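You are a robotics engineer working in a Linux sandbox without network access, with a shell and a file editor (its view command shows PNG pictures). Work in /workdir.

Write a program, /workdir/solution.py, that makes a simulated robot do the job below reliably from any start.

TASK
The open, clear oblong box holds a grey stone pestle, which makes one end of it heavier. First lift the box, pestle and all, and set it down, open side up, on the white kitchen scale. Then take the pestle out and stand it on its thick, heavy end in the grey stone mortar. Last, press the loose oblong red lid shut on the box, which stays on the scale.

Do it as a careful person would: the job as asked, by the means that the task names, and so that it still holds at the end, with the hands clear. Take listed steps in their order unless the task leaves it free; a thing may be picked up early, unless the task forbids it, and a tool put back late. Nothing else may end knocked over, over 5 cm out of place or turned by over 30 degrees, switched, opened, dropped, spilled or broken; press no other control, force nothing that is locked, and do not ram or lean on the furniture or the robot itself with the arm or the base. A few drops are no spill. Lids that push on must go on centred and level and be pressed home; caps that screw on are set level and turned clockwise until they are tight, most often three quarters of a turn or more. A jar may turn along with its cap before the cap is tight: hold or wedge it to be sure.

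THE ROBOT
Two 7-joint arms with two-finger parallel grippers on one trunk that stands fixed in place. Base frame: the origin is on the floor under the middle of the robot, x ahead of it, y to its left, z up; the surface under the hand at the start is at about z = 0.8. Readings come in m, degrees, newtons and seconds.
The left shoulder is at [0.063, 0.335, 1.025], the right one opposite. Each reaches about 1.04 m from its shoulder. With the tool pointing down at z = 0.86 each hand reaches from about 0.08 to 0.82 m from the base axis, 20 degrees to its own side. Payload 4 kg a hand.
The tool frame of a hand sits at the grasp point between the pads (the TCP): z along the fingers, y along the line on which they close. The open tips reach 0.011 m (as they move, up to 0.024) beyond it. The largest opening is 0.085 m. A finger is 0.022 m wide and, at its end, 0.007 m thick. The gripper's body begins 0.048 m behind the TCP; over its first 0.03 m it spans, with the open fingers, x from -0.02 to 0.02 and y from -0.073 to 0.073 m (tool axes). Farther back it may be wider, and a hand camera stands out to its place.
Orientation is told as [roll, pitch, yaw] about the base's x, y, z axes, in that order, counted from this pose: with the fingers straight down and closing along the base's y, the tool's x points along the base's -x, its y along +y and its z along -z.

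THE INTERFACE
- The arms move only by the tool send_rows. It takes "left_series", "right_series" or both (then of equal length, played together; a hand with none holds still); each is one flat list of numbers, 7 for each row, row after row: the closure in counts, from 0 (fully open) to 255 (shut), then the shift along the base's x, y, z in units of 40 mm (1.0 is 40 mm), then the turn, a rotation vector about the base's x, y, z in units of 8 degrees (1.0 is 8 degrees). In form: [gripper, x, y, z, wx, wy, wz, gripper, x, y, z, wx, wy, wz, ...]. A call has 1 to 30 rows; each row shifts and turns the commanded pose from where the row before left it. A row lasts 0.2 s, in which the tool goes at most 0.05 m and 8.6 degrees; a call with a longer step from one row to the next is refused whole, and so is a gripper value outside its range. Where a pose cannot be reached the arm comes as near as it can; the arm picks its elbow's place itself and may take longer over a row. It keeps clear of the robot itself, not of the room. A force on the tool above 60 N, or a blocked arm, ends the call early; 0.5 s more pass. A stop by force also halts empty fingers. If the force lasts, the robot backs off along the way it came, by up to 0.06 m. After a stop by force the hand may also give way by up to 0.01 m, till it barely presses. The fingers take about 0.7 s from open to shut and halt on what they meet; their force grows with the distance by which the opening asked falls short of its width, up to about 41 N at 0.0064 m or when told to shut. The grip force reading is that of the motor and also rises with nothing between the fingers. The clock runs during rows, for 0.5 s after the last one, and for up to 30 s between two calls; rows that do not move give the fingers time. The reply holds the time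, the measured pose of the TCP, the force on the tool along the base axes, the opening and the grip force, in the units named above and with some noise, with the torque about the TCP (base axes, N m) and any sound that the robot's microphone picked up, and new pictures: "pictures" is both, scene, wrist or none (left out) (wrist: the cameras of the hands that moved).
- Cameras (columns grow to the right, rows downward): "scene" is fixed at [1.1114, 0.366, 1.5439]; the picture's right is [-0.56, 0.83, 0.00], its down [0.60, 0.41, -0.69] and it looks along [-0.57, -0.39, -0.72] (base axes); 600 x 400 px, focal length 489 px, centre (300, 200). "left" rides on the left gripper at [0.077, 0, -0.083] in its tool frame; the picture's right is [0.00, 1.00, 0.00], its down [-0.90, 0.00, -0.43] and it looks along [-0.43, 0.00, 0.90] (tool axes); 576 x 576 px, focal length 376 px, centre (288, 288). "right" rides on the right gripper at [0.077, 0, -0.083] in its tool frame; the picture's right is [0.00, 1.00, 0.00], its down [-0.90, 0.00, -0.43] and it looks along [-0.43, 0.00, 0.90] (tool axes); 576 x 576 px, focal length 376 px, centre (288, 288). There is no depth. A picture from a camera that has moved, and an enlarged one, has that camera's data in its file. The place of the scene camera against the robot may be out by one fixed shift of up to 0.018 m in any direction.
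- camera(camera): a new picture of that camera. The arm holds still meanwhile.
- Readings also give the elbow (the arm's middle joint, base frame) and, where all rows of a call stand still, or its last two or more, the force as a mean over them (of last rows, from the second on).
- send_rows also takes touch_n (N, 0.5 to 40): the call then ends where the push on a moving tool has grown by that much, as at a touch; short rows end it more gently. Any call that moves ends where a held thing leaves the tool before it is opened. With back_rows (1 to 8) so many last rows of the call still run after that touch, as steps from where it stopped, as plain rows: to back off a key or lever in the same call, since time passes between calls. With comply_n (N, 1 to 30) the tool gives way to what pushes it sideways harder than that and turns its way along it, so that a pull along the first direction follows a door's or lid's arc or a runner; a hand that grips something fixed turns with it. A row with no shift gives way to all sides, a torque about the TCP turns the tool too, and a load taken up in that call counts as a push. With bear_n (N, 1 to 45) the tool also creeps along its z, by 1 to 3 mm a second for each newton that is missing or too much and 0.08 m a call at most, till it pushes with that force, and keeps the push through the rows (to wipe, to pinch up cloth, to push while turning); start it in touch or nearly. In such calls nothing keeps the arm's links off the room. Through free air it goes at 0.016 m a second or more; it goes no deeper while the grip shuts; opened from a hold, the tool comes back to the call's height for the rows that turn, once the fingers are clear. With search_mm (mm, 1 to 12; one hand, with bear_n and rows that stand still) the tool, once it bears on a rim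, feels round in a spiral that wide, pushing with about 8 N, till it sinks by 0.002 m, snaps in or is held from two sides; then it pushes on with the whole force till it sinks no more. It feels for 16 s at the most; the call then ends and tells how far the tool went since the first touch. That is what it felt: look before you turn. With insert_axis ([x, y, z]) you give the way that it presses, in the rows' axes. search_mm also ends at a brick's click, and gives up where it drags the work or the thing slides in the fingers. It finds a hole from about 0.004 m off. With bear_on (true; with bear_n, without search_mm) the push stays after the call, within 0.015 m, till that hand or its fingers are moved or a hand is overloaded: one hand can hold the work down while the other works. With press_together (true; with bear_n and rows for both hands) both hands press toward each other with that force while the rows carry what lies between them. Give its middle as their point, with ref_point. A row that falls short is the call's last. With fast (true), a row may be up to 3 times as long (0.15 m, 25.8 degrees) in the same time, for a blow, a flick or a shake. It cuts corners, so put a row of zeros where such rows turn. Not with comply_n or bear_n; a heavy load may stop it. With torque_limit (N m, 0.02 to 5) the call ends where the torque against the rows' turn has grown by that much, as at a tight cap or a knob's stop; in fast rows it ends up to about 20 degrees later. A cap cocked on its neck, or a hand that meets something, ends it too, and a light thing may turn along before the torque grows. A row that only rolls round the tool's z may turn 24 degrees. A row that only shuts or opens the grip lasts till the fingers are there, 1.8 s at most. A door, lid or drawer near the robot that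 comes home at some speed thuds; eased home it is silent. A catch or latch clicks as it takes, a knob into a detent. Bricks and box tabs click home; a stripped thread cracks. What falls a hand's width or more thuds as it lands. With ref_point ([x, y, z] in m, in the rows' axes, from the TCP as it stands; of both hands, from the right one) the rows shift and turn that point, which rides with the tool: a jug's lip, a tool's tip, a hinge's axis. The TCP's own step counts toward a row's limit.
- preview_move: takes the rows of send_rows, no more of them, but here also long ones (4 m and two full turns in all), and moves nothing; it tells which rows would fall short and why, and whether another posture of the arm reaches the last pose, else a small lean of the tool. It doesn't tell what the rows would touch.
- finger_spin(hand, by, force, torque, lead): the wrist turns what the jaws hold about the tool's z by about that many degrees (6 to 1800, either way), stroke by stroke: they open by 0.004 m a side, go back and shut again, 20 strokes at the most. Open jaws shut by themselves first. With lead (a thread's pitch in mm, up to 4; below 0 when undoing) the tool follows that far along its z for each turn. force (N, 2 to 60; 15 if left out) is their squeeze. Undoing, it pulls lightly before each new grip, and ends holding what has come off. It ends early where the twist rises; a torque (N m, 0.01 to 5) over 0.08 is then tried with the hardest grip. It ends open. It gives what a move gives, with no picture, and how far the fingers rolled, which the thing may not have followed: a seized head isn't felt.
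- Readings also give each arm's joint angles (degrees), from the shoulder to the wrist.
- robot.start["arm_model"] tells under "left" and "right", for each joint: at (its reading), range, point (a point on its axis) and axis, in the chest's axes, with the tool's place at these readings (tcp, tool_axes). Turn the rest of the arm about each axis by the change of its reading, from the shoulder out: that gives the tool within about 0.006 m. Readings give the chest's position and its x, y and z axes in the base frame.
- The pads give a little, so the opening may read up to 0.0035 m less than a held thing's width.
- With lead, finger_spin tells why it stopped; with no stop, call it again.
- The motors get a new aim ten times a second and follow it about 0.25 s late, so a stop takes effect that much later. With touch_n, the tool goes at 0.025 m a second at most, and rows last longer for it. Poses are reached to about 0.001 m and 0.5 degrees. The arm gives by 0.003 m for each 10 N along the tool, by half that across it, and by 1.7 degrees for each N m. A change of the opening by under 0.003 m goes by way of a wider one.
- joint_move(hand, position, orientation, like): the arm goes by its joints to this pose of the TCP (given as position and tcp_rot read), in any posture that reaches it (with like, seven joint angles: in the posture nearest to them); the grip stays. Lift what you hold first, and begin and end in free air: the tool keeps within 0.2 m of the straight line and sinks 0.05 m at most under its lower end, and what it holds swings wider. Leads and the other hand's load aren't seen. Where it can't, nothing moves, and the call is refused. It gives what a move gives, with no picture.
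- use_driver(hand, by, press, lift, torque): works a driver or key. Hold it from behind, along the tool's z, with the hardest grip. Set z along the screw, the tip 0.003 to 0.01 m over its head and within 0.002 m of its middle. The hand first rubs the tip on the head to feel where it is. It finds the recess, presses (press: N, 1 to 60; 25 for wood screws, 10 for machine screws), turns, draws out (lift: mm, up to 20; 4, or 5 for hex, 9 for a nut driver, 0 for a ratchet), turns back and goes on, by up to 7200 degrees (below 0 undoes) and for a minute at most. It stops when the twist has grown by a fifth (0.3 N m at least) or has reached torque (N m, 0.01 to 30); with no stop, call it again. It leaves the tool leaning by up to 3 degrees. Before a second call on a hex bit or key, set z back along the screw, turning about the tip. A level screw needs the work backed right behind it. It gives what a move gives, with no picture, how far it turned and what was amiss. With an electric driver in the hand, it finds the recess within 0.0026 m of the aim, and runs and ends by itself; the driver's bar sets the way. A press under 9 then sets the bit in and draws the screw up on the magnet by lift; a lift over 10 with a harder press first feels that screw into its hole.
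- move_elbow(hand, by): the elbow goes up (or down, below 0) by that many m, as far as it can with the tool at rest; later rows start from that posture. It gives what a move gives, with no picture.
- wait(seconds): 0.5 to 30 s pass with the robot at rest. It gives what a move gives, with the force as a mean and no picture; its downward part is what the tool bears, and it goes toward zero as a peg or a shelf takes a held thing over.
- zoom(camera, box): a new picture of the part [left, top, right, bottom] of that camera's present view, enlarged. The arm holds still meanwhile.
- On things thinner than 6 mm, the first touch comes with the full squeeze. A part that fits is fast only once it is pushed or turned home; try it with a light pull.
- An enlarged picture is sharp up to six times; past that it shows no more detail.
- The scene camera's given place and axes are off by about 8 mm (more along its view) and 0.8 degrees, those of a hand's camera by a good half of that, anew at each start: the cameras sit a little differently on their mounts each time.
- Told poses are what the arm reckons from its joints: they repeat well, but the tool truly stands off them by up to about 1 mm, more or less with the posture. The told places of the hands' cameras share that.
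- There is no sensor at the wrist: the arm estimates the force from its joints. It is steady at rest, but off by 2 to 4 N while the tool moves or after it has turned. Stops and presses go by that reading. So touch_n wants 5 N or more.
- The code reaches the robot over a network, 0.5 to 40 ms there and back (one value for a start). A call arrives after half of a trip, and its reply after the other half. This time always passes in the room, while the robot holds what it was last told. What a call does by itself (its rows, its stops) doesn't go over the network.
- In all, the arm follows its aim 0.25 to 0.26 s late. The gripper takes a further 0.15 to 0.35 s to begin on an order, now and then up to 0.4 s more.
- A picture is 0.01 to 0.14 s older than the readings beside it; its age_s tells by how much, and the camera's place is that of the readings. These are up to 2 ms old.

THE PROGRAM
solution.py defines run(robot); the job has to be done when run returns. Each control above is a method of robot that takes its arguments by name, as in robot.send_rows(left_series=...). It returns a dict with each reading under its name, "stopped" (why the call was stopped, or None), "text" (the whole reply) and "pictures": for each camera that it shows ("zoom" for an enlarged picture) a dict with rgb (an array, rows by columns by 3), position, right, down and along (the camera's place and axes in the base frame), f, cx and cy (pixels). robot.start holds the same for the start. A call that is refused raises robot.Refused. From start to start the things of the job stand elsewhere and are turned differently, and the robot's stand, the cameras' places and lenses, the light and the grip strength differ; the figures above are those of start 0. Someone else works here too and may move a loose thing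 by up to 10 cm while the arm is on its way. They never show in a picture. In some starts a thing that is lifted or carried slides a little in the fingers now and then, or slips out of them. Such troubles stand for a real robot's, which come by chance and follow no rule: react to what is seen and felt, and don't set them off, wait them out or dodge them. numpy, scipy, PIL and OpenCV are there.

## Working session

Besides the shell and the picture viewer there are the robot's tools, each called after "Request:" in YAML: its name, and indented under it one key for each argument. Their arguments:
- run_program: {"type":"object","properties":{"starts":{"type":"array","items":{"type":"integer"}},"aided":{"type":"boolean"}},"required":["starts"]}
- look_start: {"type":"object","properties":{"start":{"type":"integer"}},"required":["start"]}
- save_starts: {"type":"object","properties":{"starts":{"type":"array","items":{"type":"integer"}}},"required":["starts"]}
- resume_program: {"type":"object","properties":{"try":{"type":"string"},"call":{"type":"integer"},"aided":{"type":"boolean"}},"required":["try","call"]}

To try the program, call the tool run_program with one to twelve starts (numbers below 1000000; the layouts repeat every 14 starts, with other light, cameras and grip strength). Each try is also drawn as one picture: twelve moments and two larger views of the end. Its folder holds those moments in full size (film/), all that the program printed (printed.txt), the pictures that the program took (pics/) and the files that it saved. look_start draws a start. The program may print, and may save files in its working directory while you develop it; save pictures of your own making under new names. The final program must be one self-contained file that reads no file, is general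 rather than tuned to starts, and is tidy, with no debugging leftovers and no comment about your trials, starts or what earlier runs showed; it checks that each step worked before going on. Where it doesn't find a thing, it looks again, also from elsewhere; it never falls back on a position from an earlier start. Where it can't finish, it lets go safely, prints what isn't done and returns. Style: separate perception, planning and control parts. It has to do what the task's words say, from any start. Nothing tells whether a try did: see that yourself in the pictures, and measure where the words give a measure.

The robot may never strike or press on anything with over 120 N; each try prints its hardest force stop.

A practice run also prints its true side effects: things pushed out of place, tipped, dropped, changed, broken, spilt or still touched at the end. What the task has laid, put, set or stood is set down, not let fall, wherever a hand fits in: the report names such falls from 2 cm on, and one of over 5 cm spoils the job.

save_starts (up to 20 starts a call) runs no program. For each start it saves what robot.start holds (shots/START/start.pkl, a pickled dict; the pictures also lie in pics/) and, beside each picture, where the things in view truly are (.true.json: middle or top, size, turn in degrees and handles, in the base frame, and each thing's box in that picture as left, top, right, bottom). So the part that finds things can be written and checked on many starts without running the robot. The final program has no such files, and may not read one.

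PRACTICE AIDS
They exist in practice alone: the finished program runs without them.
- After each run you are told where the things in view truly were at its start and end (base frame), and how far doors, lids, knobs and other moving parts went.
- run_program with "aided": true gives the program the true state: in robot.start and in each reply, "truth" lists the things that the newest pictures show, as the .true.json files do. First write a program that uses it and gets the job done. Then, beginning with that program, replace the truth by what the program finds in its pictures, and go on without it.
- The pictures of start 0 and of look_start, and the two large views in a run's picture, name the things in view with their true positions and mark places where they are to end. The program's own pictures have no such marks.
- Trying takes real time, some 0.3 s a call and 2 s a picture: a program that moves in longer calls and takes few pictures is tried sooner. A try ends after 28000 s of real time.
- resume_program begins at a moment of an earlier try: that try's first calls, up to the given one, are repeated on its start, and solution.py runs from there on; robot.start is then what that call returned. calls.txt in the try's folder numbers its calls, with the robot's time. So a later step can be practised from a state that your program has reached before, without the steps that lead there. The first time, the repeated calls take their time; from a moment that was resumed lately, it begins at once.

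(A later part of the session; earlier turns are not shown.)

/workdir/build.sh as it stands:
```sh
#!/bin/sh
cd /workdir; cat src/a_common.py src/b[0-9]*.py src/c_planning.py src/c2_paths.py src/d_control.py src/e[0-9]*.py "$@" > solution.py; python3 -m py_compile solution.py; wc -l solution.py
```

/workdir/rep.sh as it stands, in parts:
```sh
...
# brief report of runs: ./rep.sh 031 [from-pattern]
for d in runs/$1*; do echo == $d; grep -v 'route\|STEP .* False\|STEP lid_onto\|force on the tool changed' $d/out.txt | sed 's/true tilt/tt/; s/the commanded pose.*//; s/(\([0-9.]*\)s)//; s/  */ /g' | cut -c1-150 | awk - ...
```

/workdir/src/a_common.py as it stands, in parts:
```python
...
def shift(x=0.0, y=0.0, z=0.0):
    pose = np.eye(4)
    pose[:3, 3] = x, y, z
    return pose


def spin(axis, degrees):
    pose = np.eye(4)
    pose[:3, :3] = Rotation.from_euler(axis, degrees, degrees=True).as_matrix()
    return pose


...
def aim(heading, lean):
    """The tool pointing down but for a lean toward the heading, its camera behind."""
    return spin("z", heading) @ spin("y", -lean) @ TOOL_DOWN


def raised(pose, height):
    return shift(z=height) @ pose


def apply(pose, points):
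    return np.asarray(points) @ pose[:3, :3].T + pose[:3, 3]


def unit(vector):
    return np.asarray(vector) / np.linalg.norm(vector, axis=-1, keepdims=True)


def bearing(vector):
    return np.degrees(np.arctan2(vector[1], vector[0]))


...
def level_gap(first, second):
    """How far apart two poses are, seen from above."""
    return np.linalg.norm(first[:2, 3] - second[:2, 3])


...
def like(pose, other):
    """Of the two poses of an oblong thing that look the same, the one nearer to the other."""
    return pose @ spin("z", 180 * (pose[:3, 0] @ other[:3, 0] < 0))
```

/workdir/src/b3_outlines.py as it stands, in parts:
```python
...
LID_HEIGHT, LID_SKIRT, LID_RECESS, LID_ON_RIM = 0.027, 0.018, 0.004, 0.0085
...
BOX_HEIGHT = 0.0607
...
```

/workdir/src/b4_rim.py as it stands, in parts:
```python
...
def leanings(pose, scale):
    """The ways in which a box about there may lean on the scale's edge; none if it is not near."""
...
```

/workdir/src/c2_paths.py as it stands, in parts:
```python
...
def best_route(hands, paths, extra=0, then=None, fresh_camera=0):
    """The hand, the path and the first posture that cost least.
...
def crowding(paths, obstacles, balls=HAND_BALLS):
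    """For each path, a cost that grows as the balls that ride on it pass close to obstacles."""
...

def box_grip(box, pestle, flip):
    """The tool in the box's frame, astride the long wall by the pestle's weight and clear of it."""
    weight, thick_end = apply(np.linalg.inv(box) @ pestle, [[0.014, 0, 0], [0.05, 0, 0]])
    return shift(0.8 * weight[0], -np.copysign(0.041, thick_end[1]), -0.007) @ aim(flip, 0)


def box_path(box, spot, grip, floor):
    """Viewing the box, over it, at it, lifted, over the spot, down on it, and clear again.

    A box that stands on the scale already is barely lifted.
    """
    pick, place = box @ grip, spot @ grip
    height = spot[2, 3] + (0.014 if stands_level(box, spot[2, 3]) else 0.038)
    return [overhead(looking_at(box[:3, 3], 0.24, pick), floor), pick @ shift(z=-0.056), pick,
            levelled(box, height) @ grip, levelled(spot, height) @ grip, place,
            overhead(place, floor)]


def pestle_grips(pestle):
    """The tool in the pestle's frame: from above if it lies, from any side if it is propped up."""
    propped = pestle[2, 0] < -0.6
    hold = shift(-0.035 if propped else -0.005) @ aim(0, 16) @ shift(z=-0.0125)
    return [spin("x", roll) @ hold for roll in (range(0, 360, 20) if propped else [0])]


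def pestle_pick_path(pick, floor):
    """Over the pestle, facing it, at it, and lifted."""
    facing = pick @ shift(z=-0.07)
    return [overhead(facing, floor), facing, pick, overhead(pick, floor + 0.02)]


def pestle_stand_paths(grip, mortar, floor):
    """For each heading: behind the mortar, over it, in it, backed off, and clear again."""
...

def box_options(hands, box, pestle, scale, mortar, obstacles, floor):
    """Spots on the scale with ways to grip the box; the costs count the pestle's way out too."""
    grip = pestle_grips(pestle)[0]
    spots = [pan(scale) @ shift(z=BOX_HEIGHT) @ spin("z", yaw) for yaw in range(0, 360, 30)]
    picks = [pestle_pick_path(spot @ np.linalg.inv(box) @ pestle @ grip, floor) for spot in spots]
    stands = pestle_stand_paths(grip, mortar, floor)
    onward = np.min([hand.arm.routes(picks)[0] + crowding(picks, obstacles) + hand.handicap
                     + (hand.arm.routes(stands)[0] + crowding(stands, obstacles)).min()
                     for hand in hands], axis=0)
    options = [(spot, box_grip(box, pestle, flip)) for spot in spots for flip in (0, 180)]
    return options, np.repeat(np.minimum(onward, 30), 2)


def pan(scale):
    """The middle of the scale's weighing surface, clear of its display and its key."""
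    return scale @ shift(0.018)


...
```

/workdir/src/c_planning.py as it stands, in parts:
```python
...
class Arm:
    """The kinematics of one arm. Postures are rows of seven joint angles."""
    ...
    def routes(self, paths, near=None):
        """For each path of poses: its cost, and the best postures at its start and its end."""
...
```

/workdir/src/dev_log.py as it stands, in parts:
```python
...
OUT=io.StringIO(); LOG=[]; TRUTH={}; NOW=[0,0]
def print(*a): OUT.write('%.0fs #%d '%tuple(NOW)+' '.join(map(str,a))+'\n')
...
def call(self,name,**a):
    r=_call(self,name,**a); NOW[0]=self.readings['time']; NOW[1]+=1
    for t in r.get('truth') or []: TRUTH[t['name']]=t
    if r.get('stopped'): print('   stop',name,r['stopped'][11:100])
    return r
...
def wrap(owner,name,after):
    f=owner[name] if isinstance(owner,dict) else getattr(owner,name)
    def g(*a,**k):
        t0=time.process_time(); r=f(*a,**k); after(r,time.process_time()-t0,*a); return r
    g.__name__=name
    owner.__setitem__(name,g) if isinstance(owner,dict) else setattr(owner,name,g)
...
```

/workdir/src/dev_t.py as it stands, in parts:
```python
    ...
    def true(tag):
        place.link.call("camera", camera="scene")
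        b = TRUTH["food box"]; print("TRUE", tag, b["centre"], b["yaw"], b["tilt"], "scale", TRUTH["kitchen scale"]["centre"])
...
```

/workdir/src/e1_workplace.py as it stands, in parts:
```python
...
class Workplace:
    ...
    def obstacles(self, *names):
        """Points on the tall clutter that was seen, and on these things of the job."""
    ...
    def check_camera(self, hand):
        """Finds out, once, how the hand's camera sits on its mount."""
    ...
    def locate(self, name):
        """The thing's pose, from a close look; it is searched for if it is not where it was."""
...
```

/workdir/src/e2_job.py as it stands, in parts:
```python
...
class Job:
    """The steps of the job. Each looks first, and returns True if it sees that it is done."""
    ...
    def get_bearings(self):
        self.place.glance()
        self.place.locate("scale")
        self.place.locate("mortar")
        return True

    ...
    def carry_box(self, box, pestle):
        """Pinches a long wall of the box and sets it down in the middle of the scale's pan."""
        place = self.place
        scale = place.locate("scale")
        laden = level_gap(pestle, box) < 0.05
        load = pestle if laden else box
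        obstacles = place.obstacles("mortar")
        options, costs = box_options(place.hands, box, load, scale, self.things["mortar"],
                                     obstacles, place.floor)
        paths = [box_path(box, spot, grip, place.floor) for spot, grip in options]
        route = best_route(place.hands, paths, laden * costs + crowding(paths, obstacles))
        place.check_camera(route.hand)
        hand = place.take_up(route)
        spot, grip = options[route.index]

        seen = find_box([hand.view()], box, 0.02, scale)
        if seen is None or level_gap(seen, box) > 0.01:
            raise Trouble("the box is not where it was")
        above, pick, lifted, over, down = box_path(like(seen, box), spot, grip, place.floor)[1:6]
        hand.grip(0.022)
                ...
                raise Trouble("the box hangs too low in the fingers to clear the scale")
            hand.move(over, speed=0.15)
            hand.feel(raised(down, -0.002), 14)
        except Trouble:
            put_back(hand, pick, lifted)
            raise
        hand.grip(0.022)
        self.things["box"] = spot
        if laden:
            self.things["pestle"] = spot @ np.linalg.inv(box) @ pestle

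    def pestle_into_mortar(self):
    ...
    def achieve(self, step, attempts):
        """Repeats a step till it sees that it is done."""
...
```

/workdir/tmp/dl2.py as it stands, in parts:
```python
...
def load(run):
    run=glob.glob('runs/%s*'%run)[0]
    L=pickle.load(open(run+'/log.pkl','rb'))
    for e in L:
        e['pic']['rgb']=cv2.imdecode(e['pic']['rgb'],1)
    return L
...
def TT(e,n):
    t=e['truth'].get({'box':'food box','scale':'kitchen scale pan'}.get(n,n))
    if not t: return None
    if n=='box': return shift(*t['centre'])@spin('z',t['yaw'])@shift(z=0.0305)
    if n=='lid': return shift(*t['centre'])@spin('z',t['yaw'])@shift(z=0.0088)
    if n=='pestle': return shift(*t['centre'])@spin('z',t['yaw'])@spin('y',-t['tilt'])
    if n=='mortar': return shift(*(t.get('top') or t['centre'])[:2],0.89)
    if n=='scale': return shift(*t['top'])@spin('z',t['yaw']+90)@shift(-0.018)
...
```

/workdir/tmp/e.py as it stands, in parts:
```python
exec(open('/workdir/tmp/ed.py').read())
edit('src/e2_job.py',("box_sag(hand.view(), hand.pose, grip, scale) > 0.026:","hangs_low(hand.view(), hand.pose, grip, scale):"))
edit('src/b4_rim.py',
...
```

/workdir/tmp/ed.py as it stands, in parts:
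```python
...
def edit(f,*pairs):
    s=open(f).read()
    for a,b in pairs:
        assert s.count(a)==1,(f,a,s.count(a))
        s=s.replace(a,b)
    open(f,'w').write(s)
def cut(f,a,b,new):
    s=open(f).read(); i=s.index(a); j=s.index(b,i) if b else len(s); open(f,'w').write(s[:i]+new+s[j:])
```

```bash
cd /workdir && cat > tmp/i4.py <<'EOF'
exec(open('tmp/dl2.py').read())
import json
from multiprocessing import Pool
def setup(s):
    S=pickle.load(open(f'shots/{s}/start.pkl','rb')); T={}
    for f in glob.glob(f'shots/{s}/pics/*.true.json'):
        J=json.load(open(f)); J=J if isinstance(J,list) else J.get('things') or J.get('truth')
        for t in J: T[t['name']]=t
    e={'truth':T}
    return [Arm(S,side) for side in('left','right')],TT(e,'box'),TT(e,'scale')
def best(arms,box,scale,side,leans):
    spots=[pan(scale)@shift(z=BOX_HEIGHT)@spin('z',y) for y in range(0,360,30)]
    paths=[box_path(box,sp,shift(0.011,side*0.041,-0.007)@aim(f,l),1.0) for sp in spots for f in(0,180) for l in leans]
    return min(a.routes(paths)[0].min() for a in arms)
def one(s):
    arms,box,scale=setup(s)
    if scale is None or box is None: return s,'missing'
    rng=np.random.default_rng(s); out=[]
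    away=unit((box[:3,3]-pan(scale)[:3,3])*[1,1,0])
    cases=[box]
    for k in range(5):
        a=rng.uniform(0,360); cases.append(shift(*apply(spin('z',a),[0.1,0,0]))@box@spin('z',rng.uniform(-20,20)))
    for k in range(6):
        P=shift(*(pan(scale)[:3,3]+0.135*apply(spin('z',rng.uniform(-25,25)),away)))@spin('z',rng.uniform(0,360))
        Ls=leanings(raised(P,0.05),scale)
        if Ls: cases.append(Ls[5+rng.integers(0,4)])
    R=[]
    for c in cases:
        side=rng.choice([-1,1])
        R.append([best(arms,c,scale,side,l) for l in((0,),(-15,15),(-30,30))]+[best(arms,c,scale,-side,(0,))])
    return s,np.array(R)
with Pool(2) as p:
    for s,R in p.map(one,range(14)):
        if isinstance(R,str): print(s,R); continue
        f=lambda c:''.join('x' if not np.isfinite(v) else str(min(9,int(v))) for v in c)
        print(s,f(R[:,0]),'| +15',f(R[:,:2].min(1)),'| +30',f(R[:,:3].min(1)),'| other wall',f(R[:,[0,3]].min(1)),'| all',f(R.min(1)))
EOF
time python3 tmp/i4.py
```

```text
0 0011000x0100 | +15 0000000x0000 | +30 0000000x0000 | other wall 0011000x0100 | all 0000000x0000
1 00x0x0102x00 | +15 000000000100 | +30 000000000000 | other wall 00x0x0102x00 | all 000000000000
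2 000000101211 | +15 000000000100 | +30 000000000000 | other wall 000000101211 | all 000000000000
3 0x1x001101x1 | +15 000000000000 | +30 000000000000 | other wall 0x1x001101x1 | all 000000000000
4 2xx0xxx1xx0x | +15 0xx00x000x00 | +30 000000000000 | other wall 2xx0xxx1xx0x | all 000000000000
5 00010x00000x | +15 00000000000x | +30 00000000000x | other wall 00010x00000x | all 00000000000x
6 000x00x000x0 | +15 000100000000 | +30 000000000000 | other wall 000x00x000x0 | all 000000000000
7 00x0xxxxxxxx | +15 0000x1x000x0 | +30 0000x00000x0 | other wall 00x0xxxxxxxx | all 0000x00000x0
8 000x0x112211 | +15 000000000000 | +30 000000000000 | other wall 000x0x112211 | all 000000000000
9 0x00xxx0xxx1 | +15 0000x1000x30 | +30 000000000200 | other wall 0x00xxx0xxx1 | all 000000000200
10 030000000220 | +15 000000000000 | +30 000000000000 | other wall 030000000220 | all 000000000000
11 000000000000 | +15 000000000000 | +30 000000000000 | other wall 000000000000 | all 000000000000
12 00000x100x00 | +15 000000000x00 | +30 000000000x00 | other wall 00000x100x00 | all 000000000x00
13 000000000000 | +15 000000000000 | +30 000000000000 | other wall 000000000000 | all 000000000000
real	4m25.187s
user	7m43.937s
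sys	0m0.445s
```

```bash
cd /workdir && cat > tmp/i5.py <<'EOF'
exec(open('tmp/i4.py').read().split('def best')[0])
def one(s):
    arms,box,scale=setup(s); rng=np.random.default_rng(s)
    cases=[pan(scale)@shift(z=0.043)@spin('z',y)@spin('y',-18) for y in range(0,360,30)]
    for k in range(12):
        cases.append(shift(*(pan(scale)[:3,3]*[1,1,0]+apply(spin('z',rng.uniform(-100,100)),[0.16,0,0.815])))@spin('z',rng.uniform(0,360))@spin('y',-4))
    out=[]
    for rolls in((0,),(-15,15),(-30,30)):
        paths=[pestle_pick_path(c@spin('x',r)@pestle_grips(c)[0],1.0) for c in cases for r in rolls]
        out.append([a.routes(paths)[0].reshape(len(cases),-1).min(1) for a in arms])
    return s,np.array(out)
with Pool(2) as p:
    for s,R in p.map(one,range(14)):
        f=lambda c:''.join('x' if not np.isfinite(v) else str(min(9,int(v))) for v in c)
        g=lambda c:f(c[:12])+' '+f(c[12:])
        print('%2d'%s,g(R[0].min(0)),'| 15',g(R[:2].min((0,1))),'| 30',g(R.min((0,1))))
EOF
time python3 tmp/i5.py
```

```text
 0 0000000xx000 x0000000xx0x | 15 0000000xx000 000000001200 | 30 000000000000 000000000000
 1 0000002xxx00 00xx0xxxx0x0 | 15 0000000xx000 00xx0x0x0000 | 30 000000000000 00000x0x0000
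 2 0000000xx000 0000x0xx00x0 | 15 0000000xx000 0000000x00x0 | 30 000000000000 0000000000x0
 3 000000xxx200 0xx00xx0xx0x | 15 0000000xx000 01000xx02100 | 30 000000001000 00000xx00000
 4 000000xxxx00 x0x0xxxx0x00 | 15 0000000xx000 x0x0xxx00x00 | 30 0000000xx000 10101x000x00
 5 0000000xx000 0x000200x0x0 | 15 0000000xx000 00000000x000 | 30 000000000000 00000000x000
 6 0000002xxx00 xx0x00000x0x | 15 0000000xx000 xx0200000x0x | 30 000000000000 00000000000x
 7 000000xxxx00 0x10xxxx0000 | 15 0000000xx000 0000x0xx0000 | 30 0000000x3000 0000x0xx0000
 8 000000xxx200 00xxx00xxx0x | 15 0000000xx000 00xxx00xx100 | 30 000000001000 0000000x0000
 9 0000002xxx00 30001000xxx0 | 15 0000000xx000 000000001000 | 30 000000000000 000000000000
10 0000000xx000 00000x000000 | 15 0000000xx000 000000000000 | 30 000000000000 000000000000
11 x00001xx0001 10001x00xx0x | 15 000000x10000 10000x00xx0x | 30 000000x10000 10000x00xx0x
12 0000000xx000 0000010x0000 | 15 0000000xx000 0000000x0000 | 30 000000000000 0000000x0000
13 xx0000120001 002000000100 | 15 x00000110000 000000000000 | 30 000000110000 000000000000
real	0m10.575s
user	0m18.552s
sys	0m0.148s
```

```bash
cd /workdir && python3 - <<'EOF'
import sys; sys.path.insert(0,'tmp')
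from ed import edit, cut
cut('src/c2_paths.py','def box_grip','\n\ndef box_path','''def box_grip(load, flip, lean):
    """The tool astride the long wall, by the load's weight and clear of it; in the box's frame."""
    weight, thick_end = apply(load, [[0.014, 0, 0], [0.05, 0, 0]])
    return shift(0.8 * weight[0], -np.copysign(0.041, thick_end[1]), -0.007) @ aim(flip, lean)
''')
cut('src/c2_paths.py','def box_options','\n\ndef pan','''def pestle_costs(hands, places, mortar, obstacles, floor):
    """What it would cost to take the pestle to the mortar from each of these places."""
    grip = pestle_grips(places[0])[0]
    picks = [pestle_pick_path(pestle @ grip, floor) for pestle in places]
    stands = pestle_stand_paths(grip, mortar, floor)
    costs = [hand.arm.routes(picks)[0] + crowding(picks, obstacles) + hand.handicap
             + (hand.arm.routes(stands)[0] + crowding(stands, obstacles)).min() for hand in hands]
    return np.minimum(np.min(costs, axis=0), 30)


def box_options(hands, box, load, scale, mortar, obstacles, floor):
    """Ways to take the box to the scale, as (spot, grip), with their paths and costs.

    The load is the pestle's pose in the box, or None; the costs count its way out too.
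    """
    spots = [pan(scale) @ shift(z=BOX_HEIGHT) @ spin("z", yaw) for yaw in range(0, 360, 30)]
    if load is None:
        load, onward = np.eye(4), np.zeros(len(spots))
    else:
        onward = pestle_costs(hands, np.array(spots) @ load, mortar, obstacles, floor)
    holds = list(product((0, 180), (0, -15, 15, -30, 30)))
    options = [(spot, box_grip(load, *hold)) for spot in spots for hold in holds]
    paths = [box_path(box, spot, grip, floor) for spot, grip in options]
    costs = np.add.outer(onward, [abs(lean) / 10 for _, lean in holds]).ravel()
    return options, paths, costs + crowding(paths, obstacles)
''')
cut('src/e2_job.py','        laden = level_gap(pestle, box) < 0.05','        place.check_camera(route.hand)','''        load = np.linalg.inv(box) @ pestle if level_gap(pestle, box) < 0.05 else None
        options, paths, costs = box_options(place.hands, box, load, scale, self.things["mortar"],
                                            place.obstacles("mortar"), place.floor)
        route = best_route(place.hands, paths, costs)
''')
edit('src/e2_job.py',('''        if laden:
            self.things["pestle"] = spot @ np.linalg.inv(box) @ pestle
''','''        if load is not None:
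            self.things["pestle"] = spot @ load
'''))
EOF
cat > src/dev_t.py <<'EOF'

FAKE = {}
_box_options = box_options
def box_options(hands, box, load, scale, mortar, obstacles, floor):
    options, paths, costs = _box_options(hands, box, load, scale, mortar, obstacles, floor)
    if "home" in FAKE:
        options = [(FAKE["home"], grip) for _, grip in options[:10]]
        paths = [box_path(box, spot, grip, floor) for spot, grip in options]
        costs = costs[:10]
    lean = np.array([np.degrees(np.arcsin(grip[0, 2])) for _, grip in options])   # + toward the box's +x
    toward_thick = lean * np.sign(load[0, 0])
    FAKE["all"] = toward_thick
    return options, paths, costs + 40 * (abs(toward_thick - FAKE["lean"]) > 1)
wrap(G, 'best_route', lambda r, t, h, p, *a: len(p) == len(FAKE.get("all", [])) and print("  LEAN", FAKE["all"][r.index].round(), "flip", r.index % 10 // 5))

def run(robot):
    for t in robot.start.get('truth') or []: TRUTH[t['name']] = t
    def true(tag):
        place.link.call("camera", camera="scene")
        b = TRUTH["food box"]; print("TRUE", tag, b["centre"], b["yaw"], b["tilt"], "pestle", TRUTH["pestle"]["centre"], TRUTH["pestle"]["yaw"])
    try:
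        job = Job(robot); place = job.place
        job.get_bearings()
        home = place.locate("box")
        for lean in (30, -30, 15, -15):
            FAKE["lean"] = lean
            true(job.achieve(job.box_onto_scale, 3))
            box, pestle = job.things["box"], job.things["pestle"]
            FAKE["home"] = like(home, box); FAKE["lean"] = -lean
            if lean != -15:
                try:
                    job.carry_box(box, pestle)
                except Trouble as t:
                    print("trouble", t)
                true("home")
            del FAKE["home"]
    except Exception:
        traceback.print_exc(file=OUT); builtins.print('CRASH')
    pickle.dump(LOG, open('log.pkl', 'wb')); open('out.txt', 'w').write(OUT.getvalue())
EOF
./build.sh src/dev_log.py src/dev_t.py
```

```text
1761 solution.py
```

Request:
run_program:
  starts: [214,210,313]
  aided: true

```text
start 214: the program ran to its end; ended at 478 s after 273 calls; force stops 0; side effects: none; picture: runs/069_start214/film.png
truly, at the start (base frame, m): food box middle [0.717, 0.154, 0.83], turned -139.0 degrees; kitchen scale pan top [0.593, -0.055, 0.818], turned -135.0 degrees; pestle middle [0.717, 0.153, 0.843], turned -130.0 degrees; mortar top [0.994, -0.109, 0.824], turned 133.0 degrees; tongs middle [0.417, -0.184, 0.815], turned -43.0 degrees; kitchen scale tare button middle [0.48, -0.021, 0.819], slid to -0.0 (shut 0.0, open 0.002); kitchen scale middle [0.58, -0.042, 0.809], turned -135.0 degrees; soup spoon middle [0.605, -0.265, 0.809], turned -131.0 degrees; bean tub lid middle [0.781, -0.237, 0.897], turned -135.0 degrees; bean tub middle [0.781, -0.237, 0.85], turned -135.0 degrees; steel mixing bowl middle [0.693, -0.41, 0.845], turned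 -135.0 degrees
truly, at the end (base frame, m): food box middle [0.593, -0.056, 0.848], turned -45.0 degrees; kitchen scale pan top [0.593, -0.055, 0.818], turned -135.0 degrees; pestle middle [0.594, -0.056, 0.861], turned -35.0 degrees; mortar top [0.994, -0.109, 0.824], turned 133.0 degrees; kitchen scale tare button middle [0.48, -0.021, 0.819], slid to -0.0 (shut 0.0, open 0.002); kitchen scale middle [0.58, -0.042, 0.809], turned -135.0 degrees; tongs middle [0.417, -0.184, 0.815], turned -43.0 degrees; bean tub lid middle [0.781, -0.237, 0.897], turned -135.0 degrees; soup spoon middle [0.605, -0.265, 0.809], turned -131.0 degrees; lid middle [0.827, 0.021, 0.818], turned -135.0 degrees; bean tub middle [0.781, -0.237, 0.85], turned -135.0 degrees
truly, parts that move: kitchen scale tare button slides from 0 (shut) to 2 (open) mm: -0 at the start, -0 to -0 on the way, -0 at the end

start 210: the program ran to its end; ended at 536 s after 307 calls; force stops 0; side effects: none; picture: runs/069_start210/film.png
truly, at the start (base frame, m): food box middle [0.647, 0.225, 0.83], turned -139.0 degrees; kitchen scale pan top [0.522, 0.016, 0.818], turned -135.0 degrees; pestle middle [0.646, 0.224, 0.843], turned -130.0 degrees; mortar top [0.965, -0.069, 0.824], turned 120.0 degrees; tongs middle [0.347, -0.114, 0.815], turned -43.0 degrees; kitchen scale tare button middle [0.409, 0.05, 0.819], slid to -0.0 (shut 0.0, open 0.002); kitchen scale middle [0.509, 0.028, 0.809], turned -135.0 degrees; soup spoon middle [0.534, -0.194, 0.809], turned -131.0 degrees; bean tub lid middle [0.711, -0.166, 0.897], turned -135.0 degrees; leaf shred middle [0.724, 0.39, 0.801]; leaf shred middle [0.73, 0.381, 0.801]; bean tub middle [0.711, -0.166, 0.85],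 turned -135.0 degrees; steel mixing bowl middle [0.622, -0.339, 0.845], turned -135.0 degrees; lid middle [0.757, 0.092, 0.818], turned -135.0 degrees; glass paste bowl middle [0.888, 0.293, 0.832], turned -135.0 degrees
truly, at the end (base frame, m): food box middle [0.525, 0.016, 0.848], turned 76.0 degrees; pestle middle [0.524, 0.018, 0.861], turned 85.0 degrees; mortar top [0.965, -0.069, 0.824], turned 120.0 degrees; kitchen scale tare button middle [0.409, 0.05, 0.819], slid to -0.0 (shut 0.0, open 0.002); kitchen scale middle [0.509, 0.028, 0.809], turned -135.0 degrees; tongs middle [0.347, -0.114, 0.815], turned -43.0 degrees; bean tub lid middle [0.711, -0.166, 0.897], turned -135.0 degrees; soup spoon middle [0.534, -0.194, 0.809], turned -131.0 degrees; bean tub middle [0.711, -0.166, 0.85], turned -135.0 degrees; lid middle [0.757, 0.092, 0.818], turned -135.0 degrees; steel mixing bowl middle [0.622, -0.339, 0.845], turned -135.0 degrees
truly, parts that move: kitchen scale tare button slides from 0 (shut) to 2 (open) mm: -0 at the start, -0 to -0 on the way, -0 at the end

start 313: the program ran to its end; ended at 481 s after 264 calls; force stops 0; side effects: none; picture: runs/069_start313/film.png
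truly, at the start (base frame, m): food box middle [0.647, 0.225, 0.83], turned -139.0 degrees; kitchen scale pan top [0.522, 0.016, 0.818], turned -135.0 degrees; pestle middle [0.646, 0.224, 0.843], turned -130.0 degrees; mortar top [0.906, 0.042, 0.824], turned 125.0 degrees; tongs middle [0.347, -0.114, 0.815], turned -43.0 degrees; soup spoon middle [0.534, -0.194, 0.809], turned -131.0 degrees; kitchen scale middle [0.509, 0.028, 0.809], turned -135.0 degrees; kitchen scale tare button middle [0.409, 0.05, 0.819], slid to -0.0 (shut 0.0, open 0.002); bean tub lid middle [0.711, -0.166, 0.897], turned -135.0 degrees; bean tub middle [0.711, -0.166, 0.85], turned -135.0 degrees; steel mixing bowl middle [0.622, -0.339, 0.845], turned -135.0 degrees; leaf shred middle [0.724, 0.389, 0.801]; leaf shred middle [0.73, 0.381, 0.801]; lid middle [0.757, 0.092, 0.818], turned -135.0 degrees; starch tub lid middle [0.827, -0.262, 0.897], turned -135.0 degrees
truly, at the end (base frame, m): food box middle [0.522, 0.017, 0.848], turned -104.0 degrees; pestle middle [0.523, 0.015, 0.861], turned -95.0 degrees; mortar top [0.906, 0.042, 0.824], turned 125.0 degrees; kitchen scale tare button middle [0.409, 0.05, 0.819], slid to -0.0 (shut 0.0, open 0.002); kitchen scale middle [0.509, 0.028, 0.809], turned -135.0 degrees; tongs middle [0.347, -0.114, 0.815], turned -43.0 degrees; bean tub lid middle [0.711, -0.166, 0.897], turned -135.0 degrees; soup spoon middle [0.534, -0.194, 0.809], turned -131.0 degrees; bean tub middle [0.711, -0.166, 0.85], turned -135.0 degrees; lid middle [0.757, 0.092, 0.818], turned -135.0 degrees; steel mixing bowl middle [0.622, -0.339, 0.845], turned -135.0 degrees
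truly, parts that move: kitchen scale tare button slides from 0 (shut) to 2 (open) mm: -0 at the start, -0 to -0 on the way, -0 at the end
```

```bash
cd /workdir && for s in 214 210 313; do echo == $s; grep -E "TRUE|LEAN|trouble|box_onto_scale:|box NONE|recheck|sag|feel 8 True|Trace|Error|see pestle NONE" runs/069_start$s/out.txt | sed 's/recheck box \[[^]]*\] yaw [^ ]* /recheck /; s/true tilt.*//; s/ side.*//; s/^[0-9]*s //' | cut -c1-100 | awk '/LEAN/{printf "\n"} {printf "%s; ", $0}' | sed 's/#[0-9]* *//g'; echo; done
```

```text
== 214

LEAN -15.0 flip 1; recheck tilt 0.0  err [ 1.6  1.1 -0.5] -0.2 ; sag False true 0.0072 width 0.0073; TRUE True [0.596, -0.053, 0.848] 105.0 0 pestle [0.595, -0.053, 0.861] 115.0; 
LEAN 30.0 flip 0; recheck tilt 0.0  err [ 1.6 -0.7 -0.5] 0.6 ; sag False true 0.01 width 0.0073; TRUE home [0.721, 0.155, 0.83] 41.0 0 pestle [0.721, 0.156, 0.843] 51.0; 
LEAN 15.0 flip 0; recheck tilt 0.0  err [-0.  -0.3 -0.5] 0.2 ; sag False true 0.0093 width 0.0073; TRUE True [0.595, -0.056, 0.848] -44.0 0 pestle [0.597, -0.056, 0.861] -34.0; 
LEAN 30.0 flip 0; recheck tilt 0.0  err [-1.8  2.   0. ] 0.1 ; sag False true 0.0105 width 0.0073; TRUE home [0.723, 0.152, 0.83] 41.0 0 pestle [0.723, 0.153, 0.843] 51.0; 
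LEAN 15.0 flip 0; recheck tilt 0.0  err [1.9 1.1 0. ] 0.1 ; sag False true 0.0091 width 0.0073; TRUE True [0.592, -0.054, 0.848] -44.0 0 pestle [0.594, -0.054, 0.861] -35.0; 
LEAN 30.0 flip 0; recheck tilt 0.0  err [-1.5  1.   0. ] 0.0 ; sag False true 0.0115 width 0.0073; TRUE home [0.721, 0.154, 0.83] 41.0 0 pestle [0.721, 0.155, 0.843] 51.0; 
LEAN 15.0 flip 0; recheck tilt 0.0  err [ 0.2 -0.3 -0.5] 0.3 ; sag False true 0.0086 width 0.0073; TRUE True [0.593, -0.056, 0.848] -45.0 0 pestle [0.594, -0.056, 0.861] -35.0; 
== 210

LEAN -0.0 flip 0; recheck tilt 0.0  err [-0.3  2.2 -0.2] -0.2 ; sag False true 0.0093 width 0.0066; TRUE True [0.522, 0.014, 0.848] -44.0 0 pestle [0.524, 0.014, 0.861] -35.0; 
LEAN -0.0 flip 0; recheck tilt 0.0  err [ 0.8  0.3 -0.2] -0.0 ; sag False true 0.0088 width 0.0066; TRUE home [0.649, 0.225, 0.83] 40.0 0 pestle [0.649, 0.226, 0.843] 50.0; 
LEAN -0.0 flip 0; recheck tilt 0.0  err [ 0.8  0.9 -0.2] 0.5 ; sag False true 0.009 width 0.0066; box_onto_scale: the left hand was stopped in row 8 (left hand): the held thing left the tool; t; 
LEAN 0.0 flip 1; recheck tilt 0.0  err [0.2 0.5 0.3] 0.6 ; sag False true 0.0104 width 0.0066; TRUE True [0.523, 0.016, 0.848] -45.0 0 pestle [0.524, 0.017, 0.861] -35.0; 
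LEAN 30.0 flip 1; recheck tilt 0.0  err [-1.9  3.1  0.3] 0.6 ; sag False true 0.0092 width 0.007; TRUE home [0.651, 0.225, 0.83] 41.0 0 pestle [0.651, 0.227, 0.843] 50.0; 
LEAN 15.0 flip 1; recheck tilt 0.0  err [ 1.   1.1 -0.2] 0.1 ; sag False true 0.0093 width 0.007; TRUE True [0.522, 0.015, 0.848] -14.0 0 pestle [0.523, 0.016, 0.861] -5.0; 
LEAN -0.0 flip 0; recheck tilt 0.0  err [0.3 1.  0.3] -0.5 ; sag False true 0.0102 width 0.0066; TRUE home [0.649, 0.225, 0.83] 41.0 0 pestle [0.649, 0.227, 0.843] 50.0; 
LEAN -15.0 flip 0; recheck tilt 0.0  err [ 1.1  2.  -0.2] -0.1 ; sag False true 0.0093 width 0.0066; TRUE True [0.525, 0.016, 0.848] 76.0 0 pestle [0.524, 0.018, 0.861] 85.0; 
== 313

LEAN -0.0 flip 0; recheck tilt 0.0  err [-0.2  1.8 -0.3] -0.3 ; sag False true 0.0089 width 0.0069; TRUE True [0.522, 0.015, 0.848] -44.0 0 pestle [0.524, 0.015, 0.861] -35.0; 
LEAN -0.0 flip 0; recheck tilt 0.0  err [-0.2  1.7 -0.3] -0.1 ; sag False true 0.0094 width 0.0069; TRUE home [0.648, 0.227, 0.83] 41.0 0 pestle [0.648, 0.228, 0.843] 50.0; 
LEAN -0.0 flip 0; recheck tilt 0.0  err [ 1.   0.9 -0.3] 0.0 ; sag False true 0.0087 width 0.0069; TRUE True [0.522, 0.017, 0.848] -105.0 0 pestle [0.523, 0.015, 0.861] -95.0; 
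LEAN -0.0 flip 0; recheck tilt 0.0  err [-0.3  0.7  0.4] 0.6 ; sag False true 0.0104 width 0.0069; TRUE home [0.645, 0.228, 0.83] -139.0 0 pestle [0.645, 0.227, 0.843] -130.0; 
LEAN 15.0 flip 1; recheck tilt 0.0  err [ 0.2  1.6 -0.3] -0.4 ; sag False true 0.0092 width 0.0069; TRUE True [0.523, 0.016, 0.848] -105.0 0 pestle [0.523, 0.014, 0.861] -95.0; 
LEAN -15.0 flip 0; recheck tilt 0.0  err [-0.9  0.3  0.4] 0.3 ; sag False true 0.0103 width 0.0071; TRUE home [0.646, 0.228, 0.83] -139.0 0 pestle [0.646, 0.226, 0.843] -130.0; 
LEAN -15.0 flip 1; recheck tilt 0.0  err [ 0.   0.5 -0.3] -0.3 ; sag False true 0.0091 width 0.0069; TRUE True [0.522, 0.017, 0.848] -104.0 0 pestle [0.523, 0.015, 0.861] -95.0; 
```

```bash
cd /workdir && cat > tmp/i6.py <<'EOF'
exec(open('tmp/i4.py').read().split('def best')[0])
arms,box,scale=setup(5)
print(box[:3,3],bearing(box[:3,0]))
spots=[pan(scale)@shift(z=BOX_HEIGHT)@spin('z',y) for y in range(0,360,30)]
for f in(0,180):
  for l in(-30,-15,0,15,30):
    g=shift(0.011,0.041,-0.007)@aim(f,l)
    paths=np.array([box_path(box,sp,g,1.0) for sp in spots])
    print(f,l,'toward +x %.0f'%np.degrees(np.arcsin(g[0,2])),[['%.1f'%a.routes(paths[:,:k])[0].min() for k in(1,3,7)] for a in arms])
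EOF
python3 tmp/i6.py; grep -E "route .* [0-9]+/(120|10) " runs/069_start313/out.txt
```

```text
[0.647  0.225  0.8605] -139.0
0 -30 toward +x -30 [['0.0', '0.0', '0.0'], ['0.0', '0.0', '0.0']]
0 -15 toward +x -15 [['0.0', '0.0', '0.0'], ['0.2', '1.0', 'inf']]
0 0 toward +x 0 [['0.0', '0.0', '0.0'], ['inf', 'inf', 'inf']]
0 15 toward +x 15 [['1.9', '1.9', '1.9'], ['inf', 'inf', 'inf']]
0 30 toward +x 30 [['inf', 'inf', 'inf'], ['inf', 'inf', 'inf']]
180 -30 toward +x 30 [['inf', 'inf', 'inf'], ['inf', 'inf', 'inf']]
180 -15 toward +x 15 [['inf', 'inf', 'inf'], ['inf', 'inf', 'inf']]
180 0 toward +x 0 [['0.3', '0.3', '0.3'], ['inf', 'inf', 'inf']]
180 15 toward +x -15 [['0.0', '0.0', '0.0'], ['inf', 'inf', 'inf']]
180 30 toward +x -30 [['0.0', '0.0', '0.0'], ['0.2', '0.2', '0.2']]
84s #52   route left 60/120 cost 41.41 (2.7s)
166s #97   route left 0/10 cost 41.97 (0.4s)
215s #126   route left 40/120 cost 43.75 (2.6s)
269s #155   route left 0/10 cost 70.24 (0.3s)
323s #184   route left 47/120 cost 8.73 (2.4s)
375s #213   route left 2/10 cost 32.35 (0.3s)
431s #242   route left 46/120 cost 7.88 (2.6s)
```

```bash
cd /workdir && cat > src/dev_t.py <<'EOF'

FAKE = {"mortar": [], "seat": []}
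_box_options = box_options
def box_options(hands, box, load, scale, mortar, obstacles, floor):
    options, paths, costs = _box_options(hands, box, load, scale, mortar, obstacles, floor)
    if load is None or FAKE.get("done"): return options, paths, costs
    FAKE["done"] = True
    FAKE["all"] = np.array([np.degrees(np.arcsin(grip[0, 2])) for _, grip in options]) * np.sign(load[0, 0])
    return options, paths, costs + 20 * (abs(FAKE["all"] + 30) > 1)
wrap(G, 'best_route', lambda r, t, h, p, *a: len(p) == 120 and print("  LEAN", FAKE["all"][r.index].round()))
_carry_pestle = Job.carry_pestle
def carry_pestle(self, pestle, mortar):
    if FAKE["mortar"]:
        off = FAKE["mortar"].pop(0); print("FAKE mortar", off); mortar = shift(*off) @ mortar
    try: _carry_pestle(self, pestle, mortar)
    finally:
        self.place.link.call("camera", camera="scene"); p = TRUTH["pestle"]; print("TRUE pestle", p["centre"], p["tilt"], "mortar", TT("mortar")[:2, 3])
Job.carry_pestle = carry_pestle
_sight_seat = Job.sight_seat
def sight_seat(self, hand, station, seat):
    seat = _sight_seat(self, hand, station, seat)
    if FAKE["seat"]:
        off = FAKE["seat"].pop(0); print("FAKE seat", off); seat = seat @ shift(*off)
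        self.things["box"] = raised(seat, -LID_ON_RIM)
    return seat
Job.sight_seat = sight_seat
_run2 = run
def run(robot):
    rng = np.random.default_rng(int(abs(robot.start["left_position"][0]) * 1e4 + robot.start["pictures"]["scene"]["rgb"][:9].sum()))
    def off(far): return tuple(apply(spin("z", rng.uniform(0, 360)), [far, 0, 0])[:2].round(3))
    FAKE["mortar"] = [off(rng.uniform(0.03, 0.07))]
    FAKE["seat"] = [off(rng.uniform(0.03, 0.05))]
    _run2(robot)
EOF
./build.sh src/dev_log.py src/dev_t.py
```

```text
1755 solution.py
```

Request:
run_program:
  starts: [313,216,211,217,208]
  aided: true

```text
start 313: the program ran to its end; ended at 724 s after 431 calls; force stops 0; side effects: none; picture: runs/070_start313/film.png
truly, at the start (base frame, m): food box middle [0.647, 0.225, 0.83], turned -139.0 degrees; kitchen scale pan top [0.522, 0.016, 0.818], turned -135.0 degrees; pestle middle [0.646, 0.224, 0.843], turned -130.0 degrees; mortar top [0.906, 0.042, 0.824], turned 125.0 degrees; tongs middle [0.347, -0.114, 0.815], turned -43.0 degrees; soup spoon middle [0.534, -0.194, 0.809], turned -131.0 degrees; kitchen scale middle [0.509, 0.028, 0.809], turned -135.0 degrees; kitchen scale tare button middle [0.409, 0.05, 0.819], slid to -0.0 (shut 0.0, open 0.002); bean tub lid middle [0.711, -0.166, 0.897], turned -135.0 degrees; bean tub middle [0.711, -0.166, 0.85], turned -135.0 degrees; steel mixing bowl middle [0.622, -0.339, 0.845], turned -135.0 degrees; leaf shred middle [0.724, 0.389, 0.801]; leaf shred middle [0.73, 0.381, 0.801]; lid middle [0.757, 0.092, 0.818], turned -135.0 degrees; starch tub lid middle [0.827, -0.262, 0.897], turned -135.0 degrees
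truly, at the end (base frame, m): food box middle [0.519, 0.015, 0.848], turned -45.0 degrees; kitchen scale pan top [0.522, 0.016, 0.818], turned -135.0 degrees; pestle middle [0.897, 0.04, 0.899], turned 23.0 degrees; mortar top [0.906, 0.042, 0.824], turned 125.0 degrees; kitchen scale tare button middle [0.409, 0.05, 0.819], slid to -0.0 (shut 0.0, open 0.002); lid middle [0.596, 0.06, 0.845], turned -62.0 degrees; kitchen scale middle [0.509, 0.028, 0.809], turned -135.0 degrees; tongs middle [0.347, -0.114, 0.815], turned -43.0 degrees; bean tub lid middle [0.711, -0.166, 0.897], turned -135.0 degrees; soup spoon middle [0.534, -0.194, 0.809], turned -131.0 degrees; bean tub middle [0.711, -0.166, 0.85], turned -135.0 degrees
truly, parts that move: kitchen scale tare button slides from 0 (shut) to 2 (open) mm: -0 at the start, -0 to -0 on the way, -0 at the end; top island drawer unit drawer slides from 0 (shut) to 475 (open) mm: 0 at the start, 0 to 0 on the way, 0 at the end
724s #428 Not done: pressing the lid shut on the box; seeing that the pestle still stands

start 216: the program ran to its end; ended at 441 s after 247 calls; force stops 0; side effects: none; picture: runs/070_start216/film.png
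truly, at the start (base frame, m): food box middle [0.682, 0.19, 0.83], turned -139.0 degrees; kitchen scale pan top [0.557, -0.02, 0.818], turned -135.0 degrees; pestle middle [0.682, 0.188, 0.843], turned -130.0 degrees; mortar top [0.912, -0.14, 0.824], turned 31.0 degrees; kitchen scale tare button middle [0.445, 0.015, 0.819], slid to -0.0 (shut 0.0, open 0.002); tongs middle [0.382, -0.149, 0.815], turned -43.0 degrees; kitchen scale middle [0.544, -0.007, 0.809], turned -135.0 degrees; soup spoon middle [0.569, -0.23, 0.809], turned -131.0 degrees
truly, at the end (base frame, m): food box middle [0.565, -0.024, 0.848], turned -45.0 degrees; pestle middle [0.906, -0.133, 0.899], turned -40.0 degrees; mortar top [0.912, -0.14, 0.824], turned 31.0 degrees; lid middle [0.597, -0.033, 0.886], turned 134.0 degrees; kitchen scale middle [0.544, -0.007, 0.809], turned -135.0 degrees; kitchen scale tare button middle [0.445, 0.015, 0.819], slid to -0.0 (shut 0.0, open 0.002); bean tub lid middle [0.746, -0.201, 0.897], turned -135.0 degrees; tongs middle [0.382, -0.149, 0.815], turned -43.0 degrees; bean tub middle [0.746, -0.201, 0.85], turned -135.0 degrees; soup spoon middle [0.569, -0.23, 0.809], turned -131.0 degrees
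truly, parts that move: kitchen scale tare button slides from 0 (shut) to 2 (open) mm: -0 at the start, -0 to -0 on the way, -0 at the end; second island drawer unit drawer slides from 0 (shut) to 475 (open) mm: 0 at the start, 0 to 0 on the way, 0 at the end
441s #243 Not done: pressing the lid shut on the box; seeing that the pestle still stands

start 211: the program ran to its end; ended at 597 s after 329 calls; force stops 0; side effects: none; picture: runs/070_start211/film.png
truly, at the start (base frame, m): food box middle [0.682, 0.19, 0.83], turned -139.0 degrees; kitchen scale pan top [0.557, -0.02, 0.818], turned -135.0 degrees; pestle middle [0.682, 0.188, 0.843], turned -130.0 degrees; mortar top [0.891, -0.119, 0.824], turned -55.0 degrees; tongs middle [0.382, -0.149, 0.815], turned -43.0 degrees; kitchen scale tare button middle [0.445, 0.015, 0.819], slid to -0.0 (shut 0.0, open 0.002); kitchen scale middle [0.544, -0.007, 0.809], turned -135.0 degrees; soup spoon middle [0.569, -0.23, 0.809], turned -131.0 degrees; bean tub lid middle [0.746, -0.201, 0.897], turned -135.0 degrees; bean tub middle [0.746, -0.201, 0.85], turned -135.0 degrees; steel mixing bowl middle [0.658, -0.375, 0.845], turned -135.0 degrees
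truly, at the end (base frame, m): food box middle [0.552, -0.02, 0.848], turned -45.0 degrees; pestle middle [0.886, -0.11, 0.899], turned -36.0 degrees; mortar top [0.891, -0.119, 0.824], turned -55.0 degrees; bean tub lid middle [0.746, -0.201, 0.897], turned -135.0 degrees; bean tub middle [0.746, -0.201, 0.85], turned -135.0 degrees; lid middle [0.552, -0.02, 0.877], turned -45.0 degrees; mortar middle [0.891, -0.119, 0.845], turned -55.0 degrees; starch tub lid middle [0.863, -0.297, 0.897], turned -135.0 degrees; kitchen scale middle [0.545, -0.007, 0.809], turned -135.0 degrees; starch tub middle [0.863, -0.297, 0.85], turned -135.0 degrees; soup spoon middle [0.569, -0.23, 0.809], turned -131.0 degrees; steel mixing bowl middle [0.658, -0.375, 0.845], turned -135.0 degrees; tongs middle [0.382, -0.149, 0.815], turned -43.0 degrees; glass paste bowl middle [0.923, 0.257, 0.832], turned -135.0 degrees
truly, parts that move: kitchen scale tare button slides from 0 (shut) to 2 (open) mm: -0 at the start, -0 to -0 on the way, -0 at the end; top island drawer unit drawer slides from 0 (shut) to 475 (open) mm: 0 at the start, 0 to 0 on the way, 0 at the end; second island drawer unit drawer slides from 0 (shut) to 475 (open) mm: 0 at the start, 0 to 0 on the way, 0 at the end
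597s #327 The job is done.

start 217: the program ran to its end; ended at 483 s after 275 calls; force stops 0; side effects: none; picture: runs/070_start217/film.png
truly, at the start (base frame, m): food box middle [0.717, 0.225, 0.83], turned -139.0 degrees; kitchen scale pan top [0.593, 0.016, 0.818], turned -135.0 degrees; pestle middle [0.717, 0.224, 0.843], turned -130.0 degrees; mortar top [0.977, 0.023, 0.824], turned 165.0 degrees; soup spoon middle [0.605, -0.194, 0.809], turned -131.0 degrees; tongs middle [0.417, -0.114, 0.815], turned -43.0 degrees; bean tub lid middle [0.781, -0.166, 0.897], turned -135.0 degrees; kitchen scale middle [0.58, 0.028, 0.809], turned -135.0 degrees; kitchen scale tare button middle [0.48, 0.05, 0.819], slid to -0.0 (shut 0.0, open 0.002); steel mixing bowl middle [0.693, -0.339, 0.845], turned -135.0 degrees; bean tub middle [0.781, -0.166, 0.85], turned -135.0 degrees; starch tub lid middle [0.898, -0.262, 0.897], turned -135.0 degrees; starch tub middle [0.898, -0.262, 0.85], turned -135.0 degrees; lid middle [0.827, 0.092, 0.818], turned -135.0 degrees
truly, at the end (base frame, m): food box middle [0.609, 0.014, 0.848], turned -104.0 degrees; pestle middle [0.971, 0.027, 0.899], turned -23.0 degrees; mortar top [0.977, 0.023, 0.824], turned 166.0 degrees; mortar middle [0.977, 0.023, 0.845], turned 166.0 degrees; lid middle [0.609, 0.014, 0.877], turned -104.0 degrees; bean tub lid middle [0.781, -0.166, 0.897], turned -135.0 degrees; glass paste bowl middle [0.959, 0.292, 0.832], turned -135.0 degrees; bean tub middle [0.781, -0.166, 0.85], turned -135.0 degrees; bean paste lump middle [0.991, 0.275, 0.812]; kitchen scale middle [0.58, 0.028, 0.809], turned -135.0 degrees; bean paste lump middle [0.978, 0.311, 0.811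]; starch tub lid middle [0.898, -0.262, 0.897], turned -135.0 degrees; starch tub middle [0.898, -0.262, 0.85], turned -135.0 degrees; kitchen scale tare button middle [0.48, 0.05, 0.819], slid to -0.0 (shut 0.0, open 0.002)
truly, parts that move: kitchen scale tare button slides from 0 (shut) to 2 (open) mm: -0 at the start, -0 to -0 on the way, -0 at the end
483s #275 The job is done.

start 208: the program ran to its end; ended at 967 s after 613 calls; force stops 0; side effects: none; picture: runs/070_start208/film.png
truly, at the start (base frame, m): food box middle [0.647, 0.225, 0.83], turned -139.0 degrees; kitchen scale pan top [0.522, 0.016, 0.818], turned -135.0 degrees; pestle middle [0.646, 0.224, 0.843], turned -130.0 degrees; mortar top [0.91, -0.086, 0.824], turned 157.0 degrees; tongs middle [0.347, -0.114, 0.815], turned -43.0 degrees; soup spoon middle [0.534, -0.194, 0.809], turned -131.0 degrees; kitchen scale tare button middle [0.409, 0.05, 0.819], slid to -0.0 (shut 0.0, open 0.002); kitchen scale middle [0.509, 0.028, 0.809], turned -135.0 degrees; bean tub lid middle [0.711, -0.166, 0.897], turned -135.0 degrees; bean tub middle [0.711, -0.166, 0.85], turned -135.0 degrees; leaf shred middle [0.724, 0.389, 0.801]; leaf shred middle [0.73, 0.381, 0.801]; steel mixing bowl middle [0.622, -0.339, 0.845], turned -135.0 degrees; lid middle [0.757, 0.092, 0.818], turned -135.0 degrees
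truly, at the end (base frame, m): food box middle [0.51, -0.005, 0.848], turned -45.0 degrees; kitchen scale pan top [0.522, 0.016, 0.818], turned -135.0 degrees; pestle middle [0.927, -0.073, 0.899], turned -24.0 degrees; mortar top [0.91, -0.086, 0.824], turned 157.0 degrees; lid middle [0.661, 0.01, 0.819], turned 126.0 degrees; kitchen scale middle [0.509, 0.028, 0.809], turned -135.0 degrees; bean tub lid middle [0.711, -0.166, 0.897], turned -135.0 degrees; kitchen scale tare button middle [0.409, 0.05, 0.819], slid to -0.0 (shut 0.0, open 0.002); bean tub middle [0.711, -0.166, 0.85], turned -135.0 degrees; mortar middle [0.91, -0.086, 0.845], turned 157.0 degrees; soup spoon middle [0.534, -0.194, 0.809], turned -131.0 degrees; tongs middle [0.347, -0.114, 0.815], turned -43.0 degrees; glass paste bowl middle [0.888, 0.292, 0.832], turned -135.0 degrees; bean paste lump middle [0.92, 0.275, 0.812]; starch tub lid middle [0.827, -0.262, 0.897], turned -135.0 degrees; bean paste lump middle [0.907, 0.311, 0.811]
truly, parts that move: kitchen scale tare button slides from 0 (shut) to 2 (open) mm: -0 at the start, -0 to -0 on the way, -0 at the end; second island drawer unit drawer slides from 0 (shut) to 475 (open) mm: 0 at the start, 0 to 0 on the way, 0 at the end
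967s #612 Not done: pressing the lid shut on the box; seeing that the pestle still stands
```

```bash
cd /workdir && for s in 313 216 211 217 208; do echo == $s; grep -E "TRUE|LEAN|FAKE|truth lid|_scale:|_mortar:|shut_box:|NONE  |sag|STEP nudge|Trace|Error|done" runs/070_start$s/out.txt | sed 's/ side.*//; s/^[0-9]*s #[0-9]* *//; s/np.float64//g' | cut -c1-100 | uniq | head -22 | tr '\n' ';'; echo; done
```

```text
== 313
LEAN -30.0;sag False true 0.0087 width 0.0071;FAKE mortar ((0.021), (0.055));TRUE pestle [0.523, 0.018, 0.861] 18 mortar [0.906 0.042];pestle_into_mortar: the pestle did not come down on the mortar's floor;TRUE pestle [0.897, 0.04, 0.899] 93 mortar [0.906 0.042];FAKE seat ((-0.003), (0.049));truth lid [0.585, 0.063, 0.85] -63.0 48 box [0.52, 0.015, 0.848] -45.0 0;see lid NONE  (0.2s);see lid NONE  (0.4s);see lid NONE  (0.1s);shut_box: the lid does not show clearly;see box NONE  (4.2s);shut_box: it is out of reach;Not done: pressing the lid shut on the box; seeing that the pestle still stands;
== 216
LEAN -30.0;sag False true 0.0092 width 0.0072;FAKE mortar ((0.058), (0.008));TRUE pestle [0.567, -0.025, 0.861] 18 mortar [ 0.912 -0.14 ];pestle_into_mortar: the pestle did not come down on the mortar's floor;TRUE pestle [0.906, -0.133, 0.899] 93 mortar [ 0.912 -0.14 ];FAKE seat ((-0.037), (-0.013));truth lid [0.605, -0.035, 0.885] 134.0 16 box [0.565, -0.024, 0.848] -45.0 0;STEP nudge None;shut_box: it is out of reach;Not done: pressing the lid shut on the box; seeing that the pestle still stands;
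== 211
LEAN -30.0;sag False true 0.0094 width 0.0072;FAKE mortar ((-0.033), (-0.016));TRUE pestle [0.559, -0.016, 0.861] 18 mortar [ 0.891 -0.119];pestle_into_mortar: the pestle did not come down on the mortar's floor;TRUE pestle [0.886, -0.11, 0.899] 93 mortar [ 0.891 -0.119];FAKE seat ((0.038), (-0.003));truth lid [0.525, 0.012, 0.881] 135.0 6 box [0.556, -0.018, 0.848] -45.0 0;STEP nudge None;truth lid [0.792, 0.059, 0.818] 45.0 0 box [0.556, -0.018, 0.848] -45.0 0;truth lid [0.552, -0.021, 0.88] -45.0 2 box [0.553, -0.02, 0.848] -45.0 0;The job is done.;
== 217
LEAN -30.0;sag False true 0.0106 width 0.0073;FAKE mortar ((-0.044), (-0.011));TRUE pestle [0.593, 0.01, 0.861] 18 mortar [0.977 0.023];pestle_into_mortar: the pestle did not come down on the mortar's floor;TRUE pestle [0.971, 0.027, 0.899] 93 mortar [0.977 0.023];FAKE seat ((0.012), (0.035));truth lid [0.631, -0.009, 0.885] -109.0 22 box [0.595, 0.019, 0.848] -102.0 0;truth lid [0.597, 0.016, 0.884] -103.0 9 box [0.601, 0.015, 0.848] -104.0 0;STEP nudge None;The job is done.;
== 208
LEAN -30.0;sag False true 0.0087 width 0.0073;FAKE mortar ((0.031), (0.007));TRUE pestle [0.927, -0.073, 0.899] 93 mortar [ 0.91  -0.086];FAKE seat ((-0.012), (-0.042));truth lid [0.626, 0.048, 0.821] 126.0 165 box [0.51, -0.005, 0.848] -45.0 0;shut_box: the lid is not where it was;shut_box: the lid is not firmly in the fingers (opening 0.0029 m);Not done: pressing the lid shut on the box; seeing that the pestle still stands;
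```

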